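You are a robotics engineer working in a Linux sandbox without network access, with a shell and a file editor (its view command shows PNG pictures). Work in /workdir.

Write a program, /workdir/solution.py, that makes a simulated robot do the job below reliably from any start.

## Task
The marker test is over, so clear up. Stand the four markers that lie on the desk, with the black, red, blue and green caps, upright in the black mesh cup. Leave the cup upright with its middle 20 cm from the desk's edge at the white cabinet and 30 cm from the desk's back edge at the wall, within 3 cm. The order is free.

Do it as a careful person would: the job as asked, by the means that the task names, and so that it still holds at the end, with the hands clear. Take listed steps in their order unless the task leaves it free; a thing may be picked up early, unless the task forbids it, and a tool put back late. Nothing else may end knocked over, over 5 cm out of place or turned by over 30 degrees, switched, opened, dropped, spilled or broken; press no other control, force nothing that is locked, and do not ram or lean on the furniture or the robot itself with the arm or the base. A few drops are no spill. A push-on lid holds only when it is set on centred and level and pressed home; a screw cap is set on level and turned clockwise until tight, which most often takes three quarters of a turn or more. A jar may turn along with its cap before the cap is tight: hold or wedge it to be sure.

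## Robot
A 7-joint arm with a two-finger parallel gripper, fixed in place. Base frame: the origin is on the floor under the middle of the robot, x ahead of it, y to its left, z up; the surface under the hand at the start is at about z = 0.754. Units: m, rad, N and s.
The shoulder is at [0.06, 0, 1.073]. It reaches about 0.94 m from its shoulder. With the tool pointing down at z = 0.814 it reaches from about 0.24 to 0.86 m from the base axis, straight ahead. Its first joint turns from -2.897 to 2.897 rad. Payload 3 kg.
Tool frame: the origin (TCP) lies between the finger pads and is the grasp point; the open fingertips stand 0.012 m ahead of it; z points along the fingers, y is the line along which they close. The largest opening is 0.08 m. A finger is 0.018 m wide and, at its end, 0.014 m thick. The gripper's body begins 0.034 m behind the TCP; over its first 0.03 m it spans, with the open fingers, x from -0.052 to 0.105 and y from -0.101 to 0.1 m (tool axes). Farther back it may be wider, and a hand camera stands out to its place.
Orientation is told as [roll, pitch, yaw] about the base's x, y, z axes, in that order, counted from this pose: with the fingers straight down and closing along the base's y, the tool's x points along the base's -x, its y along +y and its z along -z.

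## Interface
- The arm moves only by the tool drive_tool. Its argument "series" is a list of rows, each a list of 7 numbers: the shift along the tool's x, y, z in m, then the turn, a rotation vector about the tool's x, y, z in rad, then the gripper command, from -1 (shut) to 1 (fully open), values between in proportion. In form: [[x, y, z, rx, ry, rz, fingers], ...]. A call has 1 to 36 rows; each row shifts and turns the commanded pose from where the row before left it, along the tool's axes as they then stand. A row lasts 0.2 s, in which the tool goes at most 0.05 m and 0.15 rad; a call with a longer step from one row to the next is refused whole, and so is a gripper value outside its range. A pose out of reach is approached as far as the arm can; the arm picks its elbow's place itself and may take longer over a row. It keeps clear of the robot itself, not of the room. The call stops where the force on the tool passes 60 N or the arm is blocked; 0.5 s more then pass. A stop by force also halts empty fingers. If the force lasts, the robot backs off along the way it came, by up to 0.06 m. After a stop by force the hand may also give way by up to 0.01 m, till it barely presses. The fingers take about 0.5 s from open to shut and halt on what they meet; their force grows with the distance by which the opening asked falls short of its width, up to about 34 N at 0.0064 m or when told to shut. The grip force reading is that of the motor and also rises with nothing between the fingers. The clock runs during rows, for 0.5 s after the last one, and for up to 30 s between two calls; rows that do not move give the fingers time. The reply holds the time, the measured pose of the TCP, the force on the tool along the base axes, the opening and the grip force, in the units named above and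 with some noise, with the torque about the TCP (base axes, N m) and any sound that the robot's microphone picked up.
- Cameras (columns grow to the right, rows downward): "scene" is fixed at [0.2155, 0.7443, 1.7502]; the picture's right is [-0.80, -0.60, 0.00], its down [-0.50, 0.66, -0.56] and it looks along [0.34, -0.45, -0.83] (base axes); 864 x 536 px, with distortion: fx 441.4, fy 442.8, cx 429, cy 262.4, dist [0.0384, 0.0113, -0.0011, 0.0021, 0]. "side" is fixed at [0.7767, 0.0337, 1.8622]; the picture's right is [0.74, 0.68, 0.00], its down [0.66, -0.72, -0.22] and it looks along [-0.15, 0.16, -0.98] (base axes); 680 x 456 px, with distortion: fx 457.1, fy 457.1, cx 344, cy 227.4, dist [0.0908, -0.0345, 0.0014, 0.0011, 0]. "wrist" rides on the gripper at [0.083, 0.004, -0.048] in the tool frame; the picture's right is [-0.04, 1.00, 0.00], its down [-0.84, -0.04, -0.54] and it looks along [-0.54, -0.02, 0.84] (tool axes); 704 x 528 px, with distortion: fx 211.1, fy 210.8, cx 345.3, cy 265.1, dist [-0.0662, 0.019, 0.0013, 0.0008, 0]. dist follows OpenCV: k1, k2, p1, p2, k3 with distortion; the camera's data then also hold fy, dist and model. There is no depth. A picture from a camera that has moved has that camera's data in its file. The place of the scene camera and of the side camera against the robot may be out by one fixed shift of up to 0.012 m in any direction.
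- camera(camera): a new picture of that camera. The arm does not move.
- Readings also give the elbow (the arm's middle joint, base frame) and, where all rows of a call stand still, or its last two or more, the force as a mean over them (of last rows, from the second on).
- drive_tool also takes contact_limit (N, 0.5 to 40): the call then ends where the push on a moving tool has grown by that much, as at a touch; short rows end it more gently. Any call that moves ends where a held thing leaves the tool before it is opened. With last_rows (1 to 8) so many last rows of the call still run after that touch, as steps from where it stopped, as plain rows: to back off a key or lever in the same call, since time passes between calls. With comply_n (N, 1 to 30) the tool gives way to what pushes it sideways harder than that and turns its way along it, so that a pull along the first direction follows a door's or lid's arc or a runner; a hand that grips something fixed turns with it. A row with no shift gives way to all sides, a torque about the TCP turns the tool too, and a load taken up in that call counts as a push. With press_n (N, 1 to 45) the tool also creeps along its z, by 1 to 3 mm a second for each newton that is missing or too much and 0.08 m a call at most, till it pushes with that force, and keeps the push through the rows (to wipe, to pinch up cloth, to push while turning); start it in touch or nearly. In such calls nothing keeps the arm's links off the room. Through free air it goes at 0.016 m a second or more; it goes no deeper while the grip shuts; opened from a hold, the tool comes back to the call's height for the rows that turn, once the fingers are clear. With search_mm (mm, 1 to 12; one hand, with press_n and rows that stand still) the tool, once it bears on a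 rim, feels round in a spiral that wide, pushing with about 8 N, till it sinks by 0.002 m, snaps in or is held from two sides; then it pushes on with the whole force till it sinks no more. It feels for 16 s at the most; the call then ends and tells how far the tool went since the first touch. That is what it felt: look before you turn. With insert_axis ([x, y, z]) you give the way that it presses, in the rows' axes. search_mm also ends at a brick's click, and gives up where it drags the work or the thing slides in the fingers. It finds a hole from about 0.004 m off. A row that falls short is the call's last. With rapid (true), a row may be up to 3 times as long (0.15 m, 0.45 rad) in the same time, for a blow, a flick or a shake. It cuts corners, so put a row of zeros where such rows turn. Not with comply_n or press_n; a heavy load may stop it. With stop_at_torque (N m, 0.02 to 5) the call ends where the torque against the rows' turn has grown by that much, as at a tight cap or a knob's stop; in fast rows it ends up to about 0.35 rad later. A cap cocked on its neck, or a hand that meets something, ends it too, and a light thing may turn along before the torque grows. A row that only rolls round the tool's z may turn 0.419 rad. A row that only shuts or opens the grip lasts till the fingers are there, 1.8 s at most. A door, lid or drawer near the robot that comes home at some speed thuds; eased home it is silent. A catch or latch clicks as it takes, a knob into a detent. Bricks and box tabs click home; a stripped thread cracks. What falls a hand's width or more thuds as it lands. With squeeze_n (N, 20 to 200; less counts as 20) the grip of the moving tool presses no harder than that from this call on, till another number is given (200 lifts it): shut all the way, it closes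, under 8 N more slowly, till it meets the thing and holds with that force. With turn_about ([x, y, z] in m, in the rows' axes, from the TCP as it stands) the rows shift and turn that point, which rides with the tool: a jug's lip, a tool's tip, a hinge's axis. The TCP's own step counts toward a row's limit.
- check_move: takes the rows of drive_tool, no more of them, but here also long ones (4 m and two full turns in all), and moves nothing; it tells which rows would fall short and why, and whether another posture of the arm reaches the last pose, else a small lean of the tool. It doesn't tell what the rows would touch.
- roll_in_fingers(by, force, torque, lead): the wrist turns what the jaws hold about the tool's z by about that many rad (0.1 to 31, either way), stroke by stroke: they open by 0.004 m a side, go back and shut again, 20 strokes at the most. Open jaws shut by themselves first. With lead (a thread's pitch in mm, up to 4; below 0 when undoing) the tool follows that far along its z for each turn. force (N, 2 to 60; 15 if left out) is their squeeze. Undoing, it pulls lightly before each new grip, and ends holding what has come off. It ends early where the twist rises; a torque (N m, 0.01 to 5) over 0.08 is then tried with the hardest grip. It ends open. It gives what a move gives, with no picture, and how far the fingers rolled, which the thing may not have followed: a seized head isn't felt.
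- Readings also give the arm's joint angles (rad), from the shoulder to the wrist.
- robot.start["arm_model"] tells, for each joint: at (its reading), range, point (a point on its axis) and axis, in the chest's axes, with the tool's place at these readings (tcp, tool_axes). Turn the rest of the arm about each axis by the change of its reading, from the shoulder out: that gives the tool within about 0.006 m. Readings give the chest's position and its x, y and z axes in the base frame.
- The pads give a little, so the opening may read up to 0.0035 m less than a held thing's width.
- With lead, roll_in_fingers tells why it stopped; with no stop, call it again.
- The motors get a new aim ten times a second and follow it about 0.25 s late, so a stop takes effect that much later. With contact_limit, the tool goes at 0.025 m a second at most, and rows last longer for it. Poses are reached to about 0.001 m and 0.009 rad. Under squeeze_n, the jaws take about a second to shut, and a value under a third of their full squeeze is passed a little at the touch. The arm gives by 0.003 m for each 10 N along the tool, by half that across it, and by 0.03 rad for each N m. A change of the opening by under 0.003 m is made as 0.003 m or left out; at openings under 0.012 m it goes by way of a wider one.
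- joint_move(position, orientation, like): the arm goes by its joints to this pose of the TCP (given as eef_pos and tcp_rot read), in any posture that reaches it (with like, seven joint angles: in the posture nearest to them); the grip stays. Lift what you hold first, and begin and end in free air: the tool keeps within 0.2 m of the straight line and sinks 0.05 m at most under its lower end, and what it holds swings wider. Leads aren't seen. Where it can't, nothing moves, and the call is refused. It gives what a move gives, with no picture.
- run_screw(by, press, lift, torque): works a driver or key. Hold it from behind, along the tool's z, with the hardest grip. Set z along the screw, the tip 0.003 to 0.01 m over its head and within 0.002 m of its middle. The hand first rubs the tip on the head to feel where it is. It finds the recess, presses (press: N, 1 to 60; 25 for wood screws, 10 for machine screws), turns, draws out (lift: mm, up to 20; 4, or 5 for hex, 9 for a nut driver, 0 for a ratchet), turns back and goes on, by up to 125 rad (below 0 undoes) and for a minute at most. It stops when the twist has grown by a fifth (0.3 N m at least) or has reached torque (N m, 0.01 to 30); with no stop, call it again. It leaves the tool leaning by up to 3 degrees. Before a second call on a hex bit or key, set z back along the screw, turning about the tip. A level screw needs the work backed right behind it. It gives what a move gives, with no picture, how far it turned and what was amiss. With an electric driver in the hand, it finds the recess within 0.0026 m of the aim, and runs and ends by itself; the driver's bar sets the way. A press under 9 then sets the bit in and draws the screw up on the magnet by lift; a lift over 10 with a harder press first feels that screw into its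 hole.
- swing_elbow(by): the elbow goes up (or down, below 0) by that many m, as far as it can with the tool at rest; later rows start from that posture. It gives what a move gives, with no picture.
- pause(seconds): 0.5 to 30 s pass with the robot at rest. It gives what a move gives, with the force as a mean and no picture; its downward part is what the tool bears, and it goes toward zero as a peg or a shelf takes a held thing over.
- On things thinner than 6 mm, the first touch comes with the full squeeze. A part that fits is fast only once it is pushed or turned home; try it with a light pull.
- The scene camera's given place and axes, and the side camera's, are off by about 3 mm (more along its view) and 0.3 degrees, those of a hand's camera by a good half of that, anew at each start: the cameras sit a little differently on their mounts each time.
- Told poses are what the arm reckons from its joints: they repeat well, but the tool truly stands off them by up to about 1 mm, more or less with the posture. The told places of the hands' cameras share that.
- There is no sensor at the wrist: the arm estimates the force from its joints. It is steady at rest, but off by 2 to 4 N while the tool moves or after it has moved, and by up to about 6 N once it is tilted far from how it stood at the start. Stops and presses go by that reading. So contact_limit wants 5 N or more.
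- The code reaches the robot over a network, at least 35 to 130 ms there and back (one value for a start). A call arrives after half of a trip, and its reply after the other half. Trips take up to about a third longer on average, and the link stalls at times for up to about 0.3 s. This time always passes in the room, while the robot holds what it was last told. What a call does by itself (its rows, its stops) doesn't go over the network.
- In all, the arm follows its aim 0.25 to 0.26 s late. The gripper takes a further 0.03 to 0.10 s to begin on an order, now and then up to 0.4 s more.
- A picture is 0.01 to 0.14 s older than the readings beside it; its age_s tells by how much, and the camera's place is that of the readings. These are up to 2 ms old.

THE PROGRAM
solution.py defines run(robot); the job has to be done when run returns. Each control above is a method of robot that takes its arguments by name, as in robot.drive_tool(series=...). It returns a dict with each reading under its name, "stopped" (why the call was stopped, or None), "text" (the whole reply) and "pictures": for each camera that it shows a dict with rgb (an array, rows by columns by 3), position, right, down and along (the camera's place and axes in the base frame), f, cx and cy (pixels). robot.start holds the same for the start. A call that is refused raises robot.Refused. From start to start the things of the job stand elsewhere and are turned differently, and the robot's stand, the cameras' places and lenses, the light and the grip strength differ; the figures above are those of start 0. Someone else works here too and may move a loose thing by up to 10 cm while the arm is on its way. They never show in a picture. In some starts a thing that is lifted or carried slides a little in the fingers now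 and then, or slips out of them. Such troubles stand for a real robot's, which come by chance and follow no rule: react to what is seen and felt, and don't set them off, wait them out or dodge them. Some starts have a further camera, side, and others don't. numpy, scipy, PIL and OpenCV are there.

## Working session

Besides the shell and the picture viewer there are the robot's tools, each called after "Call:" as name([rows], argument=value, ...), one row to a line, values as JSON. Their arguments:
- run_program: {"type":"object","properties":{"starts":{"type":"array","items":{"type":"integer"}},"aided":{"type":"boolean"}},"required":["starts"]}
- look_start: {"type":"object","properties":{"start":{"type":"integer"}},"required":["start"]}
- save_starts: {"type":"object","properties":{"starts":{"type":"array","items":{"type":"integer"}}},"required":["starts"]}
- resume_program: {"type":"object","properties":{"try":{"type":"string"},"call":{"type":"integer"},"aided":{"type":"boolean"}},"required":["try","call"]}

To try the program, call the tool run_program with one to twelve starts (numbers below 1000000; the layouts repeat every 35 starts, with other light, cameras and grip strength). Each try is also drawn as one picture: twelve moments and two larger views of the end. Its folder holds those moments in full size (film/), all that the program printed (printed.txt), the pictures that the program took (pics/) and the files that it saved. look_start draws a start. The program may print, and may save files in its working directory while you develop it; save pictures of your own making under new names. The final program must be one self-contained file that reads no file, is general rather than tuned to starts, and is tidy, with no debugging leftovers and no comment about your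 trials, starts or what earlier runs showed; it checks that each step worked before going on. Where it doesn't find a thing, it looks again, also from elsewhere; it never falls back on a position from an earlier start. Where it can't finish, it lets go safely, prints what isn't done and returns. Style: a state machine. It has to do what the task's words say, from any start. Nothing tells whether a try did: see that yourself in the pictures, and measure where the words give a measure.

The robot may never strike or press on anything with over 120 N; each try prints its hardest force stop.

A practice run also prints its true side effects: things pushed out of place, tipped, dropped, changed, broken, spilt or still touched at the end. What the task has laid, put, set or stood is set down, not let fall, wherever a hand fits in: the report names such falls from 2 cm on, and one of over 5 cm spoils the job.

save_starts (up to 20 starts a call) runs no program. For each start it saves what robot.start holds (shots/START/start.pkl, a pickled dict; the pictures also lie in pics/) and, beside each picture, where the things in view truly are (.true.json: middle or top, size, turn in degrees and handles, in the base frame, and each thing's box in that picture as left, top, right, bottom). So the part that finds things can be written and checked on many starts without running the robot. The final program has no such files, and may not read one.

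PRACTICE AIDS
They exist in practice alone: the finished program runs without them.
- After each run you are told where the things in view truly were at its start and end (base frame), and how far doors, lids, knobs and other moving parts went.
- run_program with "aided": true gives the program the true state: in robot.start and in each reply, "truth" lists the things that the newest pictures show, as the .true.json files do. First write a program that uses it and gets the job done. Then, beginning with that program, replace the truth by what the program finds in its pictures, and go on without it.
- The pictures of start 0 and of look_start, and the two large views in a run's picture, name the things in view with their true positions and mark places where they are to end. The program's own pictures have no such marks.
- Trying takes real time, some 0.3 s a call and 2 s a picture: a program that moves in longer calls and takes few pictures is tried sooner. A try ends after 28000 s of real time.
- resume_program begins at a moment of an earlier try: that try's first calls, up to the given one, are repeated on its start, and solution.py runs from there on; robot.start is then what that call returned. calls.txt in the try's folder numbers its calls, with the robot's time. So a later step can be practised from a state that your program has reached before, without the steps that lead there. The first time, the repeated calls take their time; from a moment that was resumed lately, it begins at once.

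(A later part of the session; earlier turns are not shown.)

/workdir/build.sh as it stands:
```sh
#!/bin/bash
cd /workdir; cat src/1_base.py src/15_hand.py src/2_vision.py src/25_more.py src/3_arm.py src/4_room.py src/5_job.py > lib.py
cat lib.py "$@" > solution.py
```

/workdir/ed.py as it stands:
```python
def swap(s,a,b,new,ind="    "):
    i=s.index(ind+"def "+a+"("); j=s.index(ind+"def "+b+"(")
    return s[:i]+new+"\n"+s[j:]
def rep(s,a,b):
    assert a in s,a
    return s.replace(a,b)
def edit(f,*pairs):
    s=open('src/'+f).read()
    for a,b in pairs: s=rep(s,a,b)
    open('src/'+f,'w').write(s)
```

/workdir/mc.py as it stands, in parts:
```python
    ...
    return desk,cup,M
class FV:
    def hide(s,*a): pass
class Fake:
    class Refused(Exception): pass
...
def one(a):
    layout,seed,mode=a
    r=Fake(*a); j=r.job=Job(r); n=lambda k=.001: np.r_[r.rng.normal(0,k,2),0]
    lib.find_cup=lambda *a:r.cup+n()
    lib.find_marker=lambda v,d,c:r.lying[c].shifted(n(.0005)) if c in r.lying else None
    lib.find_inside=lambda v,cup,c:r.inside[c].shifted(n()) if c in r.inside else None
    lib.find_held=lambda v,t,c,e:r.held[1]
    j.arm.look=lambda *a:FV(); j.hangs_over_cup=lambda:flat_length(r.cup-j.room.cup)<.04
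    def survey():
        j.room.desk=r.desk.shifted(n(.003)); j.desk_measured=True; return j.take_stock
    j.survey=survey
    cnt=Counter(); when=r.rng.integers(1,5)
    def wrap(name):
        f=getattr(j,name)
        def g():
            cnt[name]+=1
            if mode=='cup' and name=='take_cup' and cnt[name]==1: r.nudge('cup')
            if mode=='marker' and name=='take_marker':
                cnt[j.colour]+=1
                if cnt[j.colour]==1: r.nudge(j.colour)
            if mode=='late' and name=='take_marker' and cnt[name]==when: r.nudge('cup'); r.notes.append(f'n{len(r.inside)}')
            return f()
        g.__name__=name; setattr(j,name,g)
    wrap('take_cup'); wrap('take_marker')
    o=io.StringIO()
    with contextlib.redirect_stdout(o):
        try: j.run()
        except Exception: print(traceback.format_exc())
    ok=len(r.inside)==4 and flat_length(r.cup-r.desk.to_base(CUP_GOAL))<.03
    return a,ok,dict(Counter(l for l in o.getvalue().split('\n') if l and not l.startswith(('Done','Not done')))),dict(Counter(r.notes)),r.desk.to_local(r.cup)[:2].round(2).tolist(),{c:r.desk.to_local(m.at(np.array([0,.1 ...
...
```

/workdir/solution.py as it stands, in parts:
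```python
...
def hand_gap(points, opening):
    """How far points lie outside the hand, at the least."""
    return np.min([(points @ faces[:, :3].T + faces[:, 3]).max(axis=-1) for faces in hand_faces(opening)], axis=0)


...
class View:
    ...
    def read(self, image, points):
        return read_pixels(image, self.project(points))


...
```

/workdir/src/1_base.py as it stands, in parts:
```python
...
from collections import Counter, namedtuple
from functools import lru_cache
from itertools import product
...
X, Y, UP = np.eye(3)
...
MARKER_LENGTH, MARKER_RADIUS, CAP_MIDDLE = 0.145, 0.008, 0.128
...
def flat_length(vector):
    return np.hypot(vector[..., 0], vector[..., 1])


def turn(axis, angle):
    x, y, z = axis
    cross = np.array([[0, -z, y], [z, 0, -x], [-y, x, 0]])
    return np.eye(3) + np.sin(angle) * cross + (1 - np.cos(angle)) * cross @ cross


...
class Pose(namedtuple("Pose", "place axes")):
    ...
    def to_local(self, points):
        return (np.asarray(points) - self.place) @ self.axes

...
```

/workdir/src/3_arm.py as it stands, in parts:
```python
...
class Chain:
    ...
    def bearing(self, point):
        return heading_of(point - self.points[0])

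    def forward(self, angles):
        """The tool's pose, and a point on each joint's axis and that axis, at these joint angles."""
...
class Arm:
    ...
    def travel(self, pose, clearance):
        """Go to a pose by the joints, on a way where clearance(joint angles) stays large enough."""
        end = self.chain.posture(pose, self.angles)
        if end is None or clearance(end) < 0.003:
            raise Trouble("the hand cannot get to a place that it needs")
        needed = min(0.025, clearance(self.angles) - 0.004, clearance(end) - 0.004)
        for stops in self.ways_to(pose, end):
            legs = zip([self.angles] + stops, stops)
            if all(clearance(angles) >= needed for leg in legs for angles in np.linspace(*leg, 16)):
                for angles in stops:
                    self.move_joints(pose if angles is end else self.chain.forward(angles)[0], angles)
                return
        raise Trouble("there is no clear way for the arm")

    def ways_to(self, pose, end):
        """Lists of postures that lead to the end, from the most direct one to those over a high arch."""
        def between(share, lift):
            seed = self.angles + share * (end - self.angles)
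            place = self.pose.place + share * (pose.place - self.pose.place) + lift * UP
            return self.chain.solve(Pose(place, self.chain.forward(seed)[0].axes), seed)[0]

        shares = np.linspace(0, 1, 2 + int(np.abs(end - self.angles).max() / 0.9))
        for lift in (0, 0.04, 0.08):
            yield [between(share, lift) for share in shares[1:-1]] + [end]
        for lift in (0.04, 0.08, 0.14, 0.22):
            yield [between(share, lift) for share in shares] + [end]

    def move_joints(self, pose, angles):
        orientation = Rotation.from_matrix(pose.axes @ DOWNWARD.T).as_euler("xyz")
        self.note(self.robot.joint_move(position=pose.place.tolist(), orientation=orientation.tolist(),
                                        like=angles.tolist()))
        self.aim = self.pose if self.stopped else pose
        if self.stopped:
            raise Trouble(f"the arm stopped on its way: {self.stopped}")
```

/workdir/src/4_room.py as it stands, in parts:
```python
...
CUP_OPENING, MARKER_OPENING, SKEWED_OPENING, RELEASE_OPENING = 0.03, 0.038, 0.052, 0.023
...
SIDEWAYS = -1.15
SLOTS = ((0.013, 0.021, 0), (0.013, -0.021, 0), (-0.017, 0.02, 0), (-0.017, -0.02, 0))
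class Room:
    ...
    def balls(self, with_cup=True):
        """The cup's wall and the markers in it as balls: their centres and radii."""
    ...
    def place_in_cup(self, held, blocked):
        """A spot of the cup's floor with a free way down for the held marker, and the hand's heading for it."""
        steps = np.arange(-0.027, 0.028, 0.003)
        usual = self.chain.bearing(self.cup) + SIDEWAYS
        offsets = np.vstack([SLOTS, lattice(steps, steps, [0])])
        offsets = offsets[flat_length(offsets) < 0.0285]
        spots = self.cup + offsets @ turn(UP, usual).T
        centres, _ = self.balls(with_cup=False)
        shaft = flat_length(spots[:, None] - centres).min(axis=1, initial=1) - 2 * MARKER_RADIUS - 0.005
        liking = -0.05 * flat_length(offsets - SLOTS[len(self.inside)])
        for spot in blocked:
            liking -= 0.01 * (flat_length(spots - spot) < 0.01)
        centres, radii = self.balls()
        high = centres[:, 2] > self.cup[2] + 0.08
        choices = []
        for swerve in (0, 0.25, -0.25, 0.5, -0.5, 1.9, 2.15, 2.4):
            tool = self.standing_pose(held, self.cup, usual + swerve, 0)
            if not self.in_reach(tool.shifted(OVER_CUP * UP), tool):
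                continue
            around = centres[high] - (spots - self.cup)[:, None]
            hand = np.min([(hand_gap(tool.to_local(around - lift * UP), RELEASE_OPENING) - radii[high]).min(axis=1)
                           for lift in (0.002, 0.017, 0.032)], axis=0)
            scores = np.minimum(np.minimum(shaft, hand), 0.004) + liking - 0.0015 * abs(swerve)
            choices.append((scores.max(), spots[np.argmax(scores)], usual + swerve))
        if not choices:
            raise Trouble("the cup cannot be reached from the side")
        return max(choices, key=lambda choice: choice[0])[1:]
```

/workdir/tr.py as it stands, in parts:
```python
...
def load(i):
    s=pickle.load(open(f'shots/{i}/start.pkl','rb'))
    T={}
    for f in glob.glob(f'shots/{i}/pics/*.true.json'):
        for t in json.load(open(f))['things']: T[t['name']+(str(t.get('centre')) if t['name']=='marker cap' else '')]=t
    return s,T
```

Call:
run_program(starts=[160,163,164,165,166,167,168,169,170,171,172,173])

```text
start 160: the program ran to its end; ended at 299 s after 188 calls; force stops 0; side effects: none; picture: runs/025_start160/film.png
truly, at the start (base frame, m): mesh pen cup middle [0.73, 0.466, 0.808], turned 104.0 degrees; wooden desk top [0.479, 0.716, 0.758], turned -83.0 degrees; black-capped marker middle [0.256, 0.741, 0.766], turned -83.0 degrees; red-capped marker middle [0.346, 0.832, 0.766], turned -83.0 degrees; blue-capped marker middle [0.239, 0.537, 0.766], turned -83.0 degrees; green-capped marker middle [0.297, 0.645, 0.766], turned -83.0 degrees; marker cap middle [0.18, 0.531, 0.767], turned -83.0 degrees; marker cap middle [0.238, 0.638, 0.767], turned -83.0 degrees; folded paper middle [0.61, 0.579, 0.759], its own corners [[0.543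, 0.608, 0.758], [0.552, 0.537, 0.76], [0.675, 0.548, 0.76], [0.666, 0.624, 0.758]], 39% lying open
truly, at the end (base frame, m): mesh pen cup middle [0.496, 0.5, 0.808], turned 109.0 degrees; wooden desk top [0.479, 0.716, 0.758], turned -83.0 degrees; black-capped marker middle [0.499, 0.526, 0.831], turned 46.0 degrees; red-capped marker middle [0.468, 0.5, 0.831], turned 96.0 degrees; blue-capped marker middle [0.507, 0.503, 0.831], turned 80.0 degrees; green-capped marker middle [0.51, 0.485, 0.828], turned 60.0 degrees; marker cap middle [0.467, 0.5, 0.89], turned 96.0 degrees; marker cap middle [0.499, 0.527, 0.89], turned 46.0 degrees; marker cap middle [0.506, 0.504, 0.89], turned 80.0 degrees; marker cap middle [0.532, 0.477, 0.883], turned 60.0 degrees; folded paper middle [0.61, 0.579, 0.759], its own corners [[0.543, 0.608, 0.758], [0.552, 0.537, 0.76], [0.675, 0.548, 0.76], [0.666, 0.624, 0.758]], 39% lying open
Done: the four markers stand in the cup, and the cup is in its place.

start 163: the program ran to its end; ended at 280 s after 174 calls; force stops 0; side effects: none; picture: runs/025_start163/film.png
truly, at the start (base frame, m): mesh pen cup middle [0.089, -0.704, 0.797], turned 44.0 degrees; wooden desk top [0.379, -0.654, 0.746], turned -179.0 degrees; black-capped marker middle [0.424, -0.434, 0.754], turned -179.0 degrees; red-capped marker middle [0.506, -0.532, 0.754], turned -179.0 degrees; blue-capped marker middle [0.223, -0.4, 0.754], turned -179.0 degrees; green-capped marker middle [0.324, -0.467, 0.754], turned -179.0 degrees; marker cap middle [0.221, -0.34, 0.755], turned -179.0 degrees; marker cap middle [0.323, -0.408, 0.755], turned -179.0 degrees
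truly, at the end (base frame, m): mesh pen cup middle [0.158, -0.651, 0.797], turned 44.0 degrees; wooden desk top [0.379, -0.654, 0.746], turned -179.0 degrees; black-capped marker middle [0.187, -0.65, 0.819], turned -76.0 degrees; red-capped marker middle [0.138, -0.639, 0.819], turned 77.0 degrees; blue-capped marker middle [0.151, -0.662, 0.819], turned -45.0 degrees; green-capped marker middle [0.162, -0.637, 0.819], turned -29.0 degrees; marker cap middle [0.188, -0.65, 0.878], turned -76.0 degrees; marker cap middle [0.163, -0.636, 0.878], turned -29.0 degrees; marker cap middle [0.137, -0.639, 0.878], turned 77.0 degrees; marker cap middle [0.151, -0.661, 0.878], turned -45.0 degrees; folded paper middle [0.231, -0.773, 0.747], its own corners [[0.265, -0.709, 0.746], [0.194, -0.711, 0.748], [0.194, -0.835, 0.748], [0.271, -0.832, 0.746]], 39% lying open
Done: the four markers stand in the cup, and the cup is in its place.

start 164: the program ran to its end; ended at 261 s after 165 calls; force stops 0; side effects: none; picture: runs/025_start164/film.png
truly, at the start (base frame, m): mesh pen cup middle [0.837, -0.092, 0.808], turned 133.0 degrees; wooden desk top [0.694, 0.288, 0.757], turned -91.0 degrees; black-capped marker middle [0.477, 0.344, 0.765], turned -91.0 degrees; red-capped marker middle [0.579, 0.421, 0.765], turned -91.0 degrees; blue-capped marker middle [0.432, 0.145, 0.765], turned -91.0 degrees; green-capped marker middle [0.504, 0.243, 0.765], turned -91.0 degrees; marker cap middle [0.373, 0.146, 0.766], turned -91.0 degrees; marker cap middle [0.445, 0.244, 0.766], turned -91.0 degrees
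truly, at the end (base frame, m): mesh pen cup middle [0.674, 0.073, 0.808], turned 138.0 degrees; wooden desk top [0.694, 0.288, 0.757], turned -91.0 degrees; black-capped marker middle [0.672, 0.091, 0.83], turned 23.0 degrees; red-capped marker middle [0.652, 0.084, 0.83], turned 48.0 degrees; blue-capped marker middle [0.689, 0.072, 0.83], turned 20.0 degrees; green-capped marker middle [0.658, 0.051, 0.83], turned 22.0 degrees; marker cap middle [0.652, 0.085, 0.889], turned 48.0 degrees; marker cap middle [0.672, 0.091, 0.889], turned 23.0 degrees; marker cap middle [0.658, 0.051, 0.889], turned 22.0 degrees; marker cap middle [0.688, 0.072, 0.889], turned 20.0 degrees; folded paper middle [0.805, 0.134, 0.758], its own corners [[0.743, 0.172, 0.757], [0.741, 0.1, 0.759], [0.865, 0.095, 0.759], [0.867, 0.171, 0.757]], 39% lying open
Done: the four markers stand in the cup, and the cup is in its place.

start 165: the program ran to its end; ended at 244 s after 162 calls; force stops 0; side effects: none; picture: runs/025_start165/film.png
truly, at the start (base frame, m): mesh pen cup middle [0.873, -0.032, 0.804], turned -76.0 degrees; wooden desk top [0.718, 0.259, 0.753], turned -95.0 degrees; black-capped marker middle [0.505, 0.329, 0.761], turned -95.0 degrees; red-capped marker middle [0.612, 0.399, 0.761], turned -95.0 degrees; blue-capped marker middle [0.446, 0.134, 0.761], turned -95.0 degrees; green-capped marker middle [0.526, 0.227, 0.761], turned -95.0 degrees; marker cap middle [0.387, 0.14, 0.762], turned -95.0 degrees; marker cap middle [0.467, 0.232, 0.762], turned -95.0 degrees
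truly, at the end (base frame, m): mesh pen cup middle [0.692, 0.036, 0.804], turned -76.0 degrees; wooden desk top [0.718, 0.259, 0.753], turned -95.0 degrees; black-capped marker middle [0.707, 0.062, 0.826], turned 27.0 degrees; red-capped marker middle [0.68, 0.017, 0.826], turned 147.0 degrees; blue-capped marker middle [0.701, 0.034, 0.826], turned 22.0 degrees; green-capped marker middle [0.672, 0.046, 0.826], turned 47.0 degrees; marker cap middle [0.672, 0.047, 0.885], turned 47.0 degrees; marker cap middle [0.707, 0.062, 0.885], turned 27.0 degrees; marker cap middle [0.679, 0.016, 0.885], turned 147.0 degrees; marker cap middle [0.7, 0.034, 0.885], turned 22.0 degrees; folded paper middle [0.818, 0.097, 0.754], its own corners [[0.758, 0.139, 0.753], [0.752, 0.068, 0.755], [0.875, 0.053, 0.755], [0.882, 0.129, 0.753]], 39% lying open
Done: the four markers stand in the cup, and the cup is in its place.

start 166: the program ran to its end; ended at 247 s after 157 calls; force stops 0; side effects: none; picture: runs/025_start166/film.png
truly, at the start (base frame, m): mesh pen cup middle [0.711, -0.104, 0.797], turned 135.0 degrees; wooden desk top [0.736, 0.248, 0.746], turned -95.0 degrees; black-capped marker middle [0.523, 0.318, 0.754], turned -95.0 degrees; red-capped marker middle [0.63, 0.389, 0.754], turned -95.0 degrees; blue-capped marker middle [0.465, 0.123, 0.754], turned -95.0 degrees; green-capped marker middle [0.544, 0.216, 0.754], turned -95.0 degrees; marker cap middle [0.406, 0.128, 0.755], turned -95.0 degrees; marker cap middle [0.485, 0.221, 0.755], turned -95.0 degrees
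truly, at the end (base frame, m): mesh pen cup middle [0.7, 0.037, 0.797], turned 133.0 degrees; wooden desk top [0.736, 0.248, 0.746], turned -95.0 degrees; black-capped marker middle [0.706, 0.061, 0.819], turned -3.0 degrees; red-capped marker middle [0.68, 0.055, 0.819], turned 65.0 degrees; blue-capped marker middle [0.71, 0.027, 0.819], turned 31.0 degrees; green-capped marker middle [0.692, 0.038, 0.819], turned 34.0 degrees; marker cap middle [0.679, 0.055, 0.878], turned 65.0 degrees; marker cap middle [0.706, 0.062, 0.878], turned -3.0 degrees; marker cap middle [0.691, 0.038, 0.878], turned 34.0 degrees; marker cap middle [0.71, 0.028, 0.878], turned 31.0 degrees; folded paper middle [0.836, 0.087, 0.747], its own corners [[0.777, 0.128, 0.746], [0.771, 0.057, 0.748], [0.894, 0.043, 0.748], [0.9, 0.12, 0.746]], 39% lying open
Done: the four markers stand in the cup, and the cup is in its place.

start 167: the program ran to its end; ended at 254 s after 161 calls; force stops 0; side effects: none; picture: runs/025_start167/film.png
truly, at the start (base frame, m): mesh pen cup middle [0.801, 0.117, 0.798], turned 39.0 degrees; wooden desk top [0.697, 0.36, 0.747], turned -90.0 degrees; black-capped marker middle [0.478, 0.408, 0.755], turned -90.0 degrees; red-capped marker middle [0.577, 0.489, 0.755], turned -90.0 degrees; blue-capped marker middle [0.439, 0.208, 0.755], turned -90.0 degrees; green-capped marker middle [0.508, 0.309, 0.755], turned -90.0 degrees
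truly, at the end (base frame, m): mesh pen cup middle [0.69, 0.143, 0.798], turned 36.0 degrees; wooden desk top [0.697, 0.36, 0.747], turned -90.0 degrees; black-capped marker middle [0.683, 0.168, 0.82], turned 18.0 degrees; red-capped marker middle [0.672, 0.118, 0.82], turned 153.0 degrees; blue-capped marker middle [0.698, 0.136, 0.82], turned 48.0 degrees; green-capped marker middle [0.675, 0.147, 0.82], turned 47.0 degrees; marker cap middle [0.683, 0.169, 0.879], turned 18.0 degrees; marker cap middle [0.675, 0.148, 0.879], turned 47.0 degrees; marker cap middle [0.671, 0.117, 0.879], turned 153.0 degrees; marker cap middle [0.698, 0.137, 0.879], turned 48.0 degrees; folded paper middle [0.812, 0.209, 0.748], its own corners [[0.749, 0.245, 0.747], [0.75, 0.174, 0.749], [0.874, 0.172, 0.749], [0.873, 0.249, 0.747]], 39% lying open
Done: the four markers stand in the cup, and the cup is in its place.

start 168: the program ran to its end; ended at 244 s after 159 calls; force stops 0; side effects: none; picture: runs/025_start168/film.png
truly, at the start (base frame, m): mesh pen cup middle [0.863, -0.024, 0.81], turned -58.0 degrees; wooden desk top [0.766, 0.255, 0.76], turned -97.0 degrees; black-capped marker middle [0.555, 0.331, 0.768], turned -97.0 degrees; red-capped marker middle [0.664, 0.399, 0.768], turned -97.0 degrees; blue-capped marker middle [0.491, 0.138, 0.768], turned -97.0 degrees; green-capped marker middle [0.573, 0.229, 0.768], turned -97.0 degrees; marker cap middle [0.496, 0.339, 0.768], turned -97.0 degrees; marker cap middle [0.514, 0.236, 0.768], turned -97.0 degrees; marker cap middle [0.605, 0.406, 0.768], turned -97.0 degrees; marker cap middle [0.432, 0.145, 0.768], turned -97.0 degrees
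truly, at the end (base frame, m): mesh pen cup middle [0.726, 0.043, 0.81], turned -59.0 degrees; wooden desk top [0.766, 0.255, 0.76], turned -97.0 degrees; black-capped marker middle [0.748, 0.057, 0.832], turned 20.0 degrees; red-capped marker middle [0.707, 0.025, 0.832], turned 147.0 degrees; blue-capped marker middle [0.735, 0.034, 0.832], turned 38.0 degrees; green-capped marker middle [0.713, 0.052, 0.832], turned 31.0 degrees; marker cap middle [0.713, 0.052, 0.892], turned 31.0 degrees; marker cap middle [0.707, 0.024, 0.892], turned 147.0 degrees; marker cap middle [0.748, 0.057, 0.892], turned 20.0 degrees; marker cap middle [0.734, 0.035, 0.892], turned 38.0 degrees; folded paper middle [0.861, 0.091, 0.76], its own corners [[0.803, 0.135, 0.76], [0.795, 0.064, 0.761], [0.917, 0.046, 0.761], [0.926, 0.122, 0.76]], 39% lying open
Done: the four markers stand in the cup, and the cup is in its place.

start 169: the program ran to its end; ended at 265 s after 166 calls; force stops 0; side effects: none; picture: runs/025_start169/film.png
truly, at the start (base frame, m): mesh pen cup middle [0.947, 0.153, 0.791], turned 86.0 degrees; wooden desk top [0.704, 0.326, 0.741], turned -86.0 degrees; black-capped marker middle [0.482, 0.36, 0.749], turned -86.0 degrees; red-capped marker middle [0.576, 0.447, 0.749], turned -86.0 degrees; blue-capped marker middle [0.456, 0.158, 0.749], turned -86.0 degrees; green-capped marker middle [0.519, 0.262, 0.749], turned -86.0 degrees; marker cap middle [0.46, 0.258, 0.75], turned -86.0 degrees; marker cap middle [0.397, 0.153, 0.75], turned -86.0 degrees; marker cap middle [0.423, 0.356, 0.75], turned -86.0 degrees; marker cap middle [0.517, 0.443, 0.75], turned -86.0 degrees
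truly, at the end (base frame, m): mesh pen cup middle [0.703, 0.109, 0.791], turned 85.0 degrees; wooden desk top [0.704, 0.326, 0.741], turned -86.0 degrees; black-capped marker middle [0.725, 0.125, 0.814], turned 10.0 degrees; red-capped marker middle [0.687, 0.091, 0.814], turned 142.0 degrees; blue-capped marker middle [0.712, 0.106, 0.814], turned 33.0 degrees; green-capped marker middle [0.69, 0.121, 0.814], turned 35.0 degrees; marker cap middle [0.69, 0.122, 0.873], turned 35.0 degrees; marker cap middle [0.687, 0.091, 0.873], turned 142.0 degrees; marker cap middle [0.712, 0.107, 0.873], turned 33.0 degrees; marker cap middle [0.724, 0.126, 0.873], turned 10.0 degrees; folded paper middle [0.829, 0.182, 0.742], its own corners [[0.763, 0.214, 0.741], [0.769, 0.143, 0.743], [0.892, 0.149, 0.743], [0.886, 0.225, 0.741]], 39% lying open
Done: the four markers stand in the cup, and the cup is in its place.

start 170: the program ran to its end; ended at 257 s after 161 calls; force stops 0; side effects: none; picture: runs/025_start170/film.png
truly, at the start (base frame, m): mesh pen cup middle [0.878, -0.048, 0.796], turned -124.0 degrees; wooden desk top [0.67, 0.334, 0.745], turned -91.0 degrees; black-capped marker middle [0.453, 0.389, 0.753], turned -91.0 degrees; red-capped marker middle [0.554, 0.466, 0.753], turned -91.0 degrees; blue-capped marker middle [0.408, 0.19, 0.753], turned -91.0 degrees; green-capped marker middle [0.48, 0.288, 0.753], turned -91.0 degrees; blank sheet middle [0.719, -0.404, 0.852], its own corners [[0.566, -0.305, 0.855], [0.575, -0.515, 0.851], [0.871, -0.503, 0.851], [0.863, -0.293, 0.855]], 100% lying open
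truly, at the end (base frame, m): mesh pen cup middle [0.651, 0.113, 0.796], turned -140.0 degrees; wooden desk top [0.67, 0.334, 0.745], turned -91.0 degrees; black-capped marker middle [0.651, 0.143, 0.818], turned 3.0 degrees; red-capped marker middle [0.638, 0.095, 0.818], turned 143.0 degrees; blue-capped marker middle [0.662, 0.109, 0.818], turned 24.0 degrees; green-capped marker middle [0.639, 0.122, 0.818], turned 35.0 degrees; marker cap middle [0.651, 0.143, 0.877], turned 3.0 degrees; marker cap middle [0.639, 0.123, 0.877], turned 35.0 degrees; marker cap middle [0.638, 0.095, 0.877], turned 143.0 degrees; marker cap middle [0.662, 0.11, 0.877], turned 24.0 degrees; folded paper middle [0.781, 0.18, 0.746], its own corners [[0.719, 0.217, 0.745], [0.718, 0.146, 0.747], [0.842, 0.14, 0.747], [0.843, 0.217, 0.745]], 39% lying open
Done: the four markers stand in the cup, and the cup is in its place.

start 171: the program ran to its end; ended at 254 s after 168 calls; force stops 0; side effects: none; picture: runs/025_start171/film.png
truly, at the start (base frame, m): mesh pen cup middle [0.852, 0.105, 0.803], turned 50.0 degrees; wooden desk top [0.727, 0.407, 0.753], turned -87.0 degrees; black-capped marker middle [0.506, 0.445, 0.761], turned -87.0 degrees; red-capped marker middle [0.601, 0.531, 0.761], turned -87.0 degrees; blue-capped marker middle [0.477, 0.243, 0.761], turned -87.0 degrees; green-capped marker middle [0.541, 0.347, 0.761], turned -87.0 degrees; marker cap middle [0.418, 0.24, 0.761], turned -87.0 degrees
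truly, at the end (base frame, m): mesh pen cup middle [0.728, 0.188, 0.803], turned 47.0 degrees; wooden desk top [0.727, 0.407, 0.753], turned -87.0 degrees; black-capped marker middle [0.725, 0.216, 0.825], turned 2.0 degrees; red-capped marker middle [0.714, 0.165, 0.825], turned 151.0 degrees; blue-capped marker middle [0.74, 0.188, 0.825], turned 39.0 degrees; green-capped marker middle [0.717, 0.193, 0.825], turned 31.0 degrees; marker cap middle [0.725, 0.217, 0.885], turned 2.0 degrees; marker cap middle [0.716, 0.194, 0.885], turned 31.0 degrees; marker cap middle [0.713, 0.164, 0.885], turned 151.0 degrees; marker cap middle [0.74, 0.188, 0.885], turned 39.0 degrees; folded paper middle [0.85, 0.262, 0.754], its own corners [[0.784, 0.295, 0.753], [0.789, 0.224, 0.754], [0.913, 0.228, 0.754], [0.908, 0.304, 0.753]], 39% lying open
Done: the four markers stand in the cup, and the cup is in its place.

start 172: the program ran to its end; ended at 404 s after 258 calls; force stops 0; side effects: none; picture: runs/025_start172/film.png
truly, at the start (base frame, m): mesh pen cup middle [0.583, 0.576, 0.798], turned -110.0 degrees; wooden desk top [0.338, 0.736, 0.748], turned -45.0 degrees; black-capped marker middle [0.148, 0.617, 0.755], turned -45.0 degrees; red-capped marker middle [0.162, 0.744, 0.755], turned -45.0 degrees; blue-capped marker middle [0.261, 0.447, 0.755], turned -45.0 degrees; green-capped marker middle [0.24, 0.567, 0.755], turned -45.0 degrees; marker cap middle [0.219, 0.405, 0.756], turned -45.0 degrees
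truly, at the end (base frame, m): mesh pen cup middle [0.485, 0.577, 0.798], turned -111.0 degrees; wooden desk top [0.338, 0.736, 0.748], turned -45.0 degrees; black-capped marker middle [0.477, 0.604, 0.82], turned 53.0 degrees; red-capped marker middle [0.481, 0.557, 0.82], turned -117.0 degrees; blue-capped marker middle [0.491, 0.586, 0.82], turned 75.0 degrees; green-capped marker middle [0.458, 0.577, 0.82], turned 79.0 degrees; marker cap middle [0.457, 0.577, 0.879], turned 79.0 degrees; marker cap middle [0.482, 0.557, 0.879], turned -117.0 degrees; marker cap middle [0.476, 0.604, 0.879], turned 53.0 degrees; marker cap middle [0.49, 0.586, 0.879], turned 75.0 degrees; folded paper middle [0.526, 0.71, 0.748], its own corners [[0.456, 0.69, 0.748], [0.507, 0.64, 0.749], [0.596, 0.726, 0.749], [0.542, 0.78, 0.748]], 39% lying open
lower_marker: it found no way there; nothing moved
lower_marker: it found no way there; nothing moved
lower_marker: it found no way there; nothing moved
Done: the four markers stand in the cup, and the cup is in its place.

start 173: the program ran to its end; ended at 256 s after 160 calls; force stops 0; side effects: none; picture: runs/025_start173/film.png
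truly, at the start (base frame, m): mesh pen cup middle [0.884, 0.22, 0.798], turned -54.0 degrees; wooden desk top [0.634, 0.512, 0.748], turned -84.0 degrees; black-capped marker middle [0.411, 0.538, 0.756], turned -84.0 degrees; red-capped marker middle [0.502, 0.628, 0.756], turned -84.0 degrees; blue-capped marker middle [0.393, 0.335, 0.756], turned -84.0 degrees; green-capped marker middle [0.452, 0.442, 0.756], turned -84.0 degrees; marker cap middle [0.334, 0.328, 0.756], turned -84.0 degrees; marker cap middle [0.393, 0.435, 0.756], turned -84.0 degrees; marker cap middle [0.352, 0.531, 0.756], turned -84.0 degrees
truly, at the end (base frame, m): mesh pen cup middle [0.646, 0.289, 0.798], turned -58.0 degrees; wooden desk top [0.634, 0.512, 0.748], turned -84.0 degrees; black-capped marker middle [0.644, 0.318, 0.82], turned 7.0 degrees; red-capped marker middle [0.641, 0.267, 0.82], turned 159.0 degrees; blue-capped marker middle [0.657, 0.29, 0.82], turned 50.0 degrees; green-capped marker middle [0.637, 0.294, 0.82], turned 50.0 degrees; marker cap middle [0.644, 0.319, 0.88], turned 7.0 degrees; marker cap middle [0.636, 0.294, 0.88], turned 50.0 degrees; marker cap middle [0.657, 0.291, 0.88], turned 50.0 degrees; marker cap middle [0.641, 0.266, 0.88], turned 159.0 degrees; folded paper middle [0.764, 0.374, 0.749], its own corners [[0.697, 0.403, 0.748], [0.706, 0.332, 0.749], [0.829, 0.343, 0.749], [0.82, 0.419, 0.748]], 39% lying open
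Done: the four markers stand in the cup, and the cup is in its place.
```

```bash
cd /workdir && ./build.sh src/dev.py
```

```text
(no output)
```

Call:
run_program(starts=[172], aided=true)

```text
start 172: the program ran to its end; ended at 402 s after 255 calls; force stops 0; side effects: none; picture: runs/026_start172/film.png
truly, at the start (base frame, m): mesh pen cup middle [0.583, 0.576, 0.798], turned -110.0 degrees; wooden desk top [0.338, 0.736, 0.748], turned -45.0 degrees; black-capped marker middle [0.148, 0.617, 0.755], turned -45.0 degrees; red-capped marker middle [0.162, 0.744, 0.755], turned -45.0 degrees; blue-capped marker middle [0.261, 0.447, 0.755], turned -45.0 degrees; green-capped marker middle [0.24, 0.567, 0.755], turned -45.0 degrees; marker cap middle [0.219, 0.405, 0.756], turned -45.0 degrees
truly, at the end (base frame, m): mesh pen cup middle [0.485, 0.574, 0.798], turned -111.0 degrees; wooden desk top [0.338, 0.736, 0.748], turned -45.0 degrees; black-capped marker middle [0.505, 0.575, 0.817], turned -162.0 degrees; red-capped marker middle [0.484, 0.602, 0.82], turned 39.0 degrees; blue-capped marker middle [0.488, 0.583, 0.82], turned 78.0 degrees; green-capped marker middle [0.488, 0.564, 0.813], turned 74.0 degrees; marker cap middle [0.487, 0.583, 0.88], turned 78.0 degrees; marker cap middle [0.483, 0.603, 0.879], turned 39.0 degrees; marker cap middle [0.526, 0.588, 0.872], turned -162.0 degrees; marker cap middle [0.517, 0.549, 0.863], turned 74.0 degrees; folded paper middle [0.526, 0.71, 0.748], its own corners [[0.456, 0.69, 0.748], [0.507, 0.64, 0.749], [0.596, 0.726, 0.749], [0.542, 0.78, 0.748]], 39% lying open
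lower_marker: it found no way there; nothing moved
lower_marker: it found no way there; nothing moved
lower_marker: it found no way there; nothing moved
Done: the four markers stand in the cup, and the cup is in its place.
```

```bash
cd /workdir && grep -B3 REFUSED runs/026_start172/log.txt | python -c "
import sys,re
for l in sys.stdin: print(re.sub(r'(\d\.\d\d)\d+',r'\1',re.sub(r'F \[.*?\] w \S+ \S+','',l)).rstrip()[:260])"; python ev.py 026 | cut -c1-700; python -c "
import pickle,numpy as np
print(np.array(pickle.load(open('shots/0/start.pkl','rb'))['arm_model']['range']).round(2).tolist())"
```

```text
     find_held ['red'] [-0.09 -0.00  0.03] [ 0.96  0.     -0.26]
     find_cup [] [0.48 0.57 0.74]
STATE lower_marker red cup [0.48 0.57 0.74] cpu 12.7
   REFUSED joint_move it found no way there; nothing moved {'position': [0.39, 0.63, 0.99], 'orientation': [-0.21, 0.51, 1.54], 'like': [1.33, 1.11, -0.43, 0.55, -0.03, 1.88, -0.54]}
--
     find_held ['red'] [-0.09 -0.00  0.03] [ 0.96  0.     -0.26]
     find_cup [] [0.48  0.57 0.74]
STATE lower_marker red cup [0.48 0.57 0.74] cpu 16.2
   REFUSED joint_move it found no way there; nothing moved {'position': [0.39, 0.62, 0.99], 'orientation': [-0.21, 0.52, 1.54], 'like': [1.34, 1.11, -0.43, 0.55, -0.04, 1.88, -0.54]}
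--
     find_held ['red'] [-0.09  0.00  0.02] [ 0.96 -0.     -0.25]
     find_cup [] [0.48 0.57 0.74]
STATE lower_marker red cup [0.48 0.57 0.74] cpu 19.7
   REFUSED joint_move it found no way there; nothing moved {'position': [0.39, 0.62, 0.99], 'orientation': [-0.20, 0.52, 1.54], 'like': [1.34, 1.11, -0.43, 0.55, -0.03, 1.88, -0.54]}
026_start172 S C M M M choose take_marker bring_marker lower_marker recover lay_marker_down take_stock inspect_cup choose take_marker bring_marker lower_marker recover lay_marker_down take_stock inspect_cup choose take_marker bring_marker lower_marker recover lay_marker_down take_stock inspect_cup M F | err 2 tilts [24, 0, 0, 34] red- moved 0.256 @take_stock:red red- moved 0.258 @take_stock:red red- moved 0.257 @take_stock:red blac moved 0.027 @inspect_cup:red gree moved 0.027 @inspect_cup:red black slid [[-27.0, 15.0], [-26.0, 18.0]] red slid [[-30.0, 15.0], [-26.0, 17.0]]
[[-2.86, 2.86], [-1.73, 1.73], [-2.86, 2.86], [0.1, 3.04], [-2.86, 2.86], [-0.58, 3.12], [-3.65, 2.08]]
```

```bash
cd /workdir && python - <<'E'
from ed import *
edit('4_room.py',
("""        centres, radii = self.balls()
        high = centres[:, 2] > self.cup[2] + 0.08
""","""        tops = centres[centres[:, 2] > self.cup[2] + 0.08]
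"""),
("""            around = centres[high] - (spots - self.cup)[:, None]
            hand = np.min([(hand_gap(tool.to_local(around - lift * UP), RELEASE_OPENING) - radii[high]).min(axis=1)
                           for lift in (0.002, 0.017, 0.032)], axis=0)
""","""            around = tops - (spots - self.cup)[:, None]
            hand = np.min([hand_gap(tool.to_local(around - lift * UP), RELEASE_OPENING).min(axis=1, initial=1)
                           for lift in (0.002, 0.017, 0.032)], axis=0) - MARKER_RADIUS
"""))
edit('3_arm.py',
("""                for angles in stops:
                    self.move_joints(pose if angles is end else self.chain.forward(angles)[0], angles)
                return
""","""                with suppress(self.robot.Refused):  # then the next way is tried
                    for angles in stops:
                        self.move_joints(pose if angles is end else self.chain.forward(angles)[0], angles)
                    return
"""),
('''        """Lists of postures that lead to the end, from the most direct one to those over a high arch."""''',
 '''        """Lists of postures that lead to the end: near a straight line, over an arch, or as the joints go."""'''),
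("""            yield [between(share, lift) for share in shares] + [end]
""","""            yield [between(share, lift) for share in shares] + [end]
        yield [self.angles + share * (end - self.angles) for share in shares[1:-1]] + [end]
"""))
edit('1_base.py',("from functools import","from contextlib import suppress\nfrom functools import"))
s=open('mc.py').read()
s=s.replace("lambda v,t,c,e:r.held[1]","lambda v,t,c,e,ch:r.held[1]").replace("class FV:\n","class FV:\n    eye=np.zeros(3)\n")
s=s.replace("    ok=len(r.inside)==4","    sp=np.array([(m.foot-r.cup)@turn(UP,j.arm.chain.bearing(r.cup)+SIDEWAYS) for m in r.inside.values()])\n    if len(sp)==4 and flat_length(sp-SLOTS).max()>.008: r.notes.append(str((sp[:,:2]*1000).round().tolist()))\n    ok=len(r.inside)==4")
open('mc.py','w').write(s)
E
./build.sh && awk 'length>119' solution.py | wc -l; export OMP_NUM_THREADS=1 OPENBLAS_NUM_THREADS=1; python mc.py none 35 | cut -c1-220; md5sum solution.py
```

```text
0
none 35 / 35
8e1b03e9cbc9497c9d339f2627281c5a  solution.py
```

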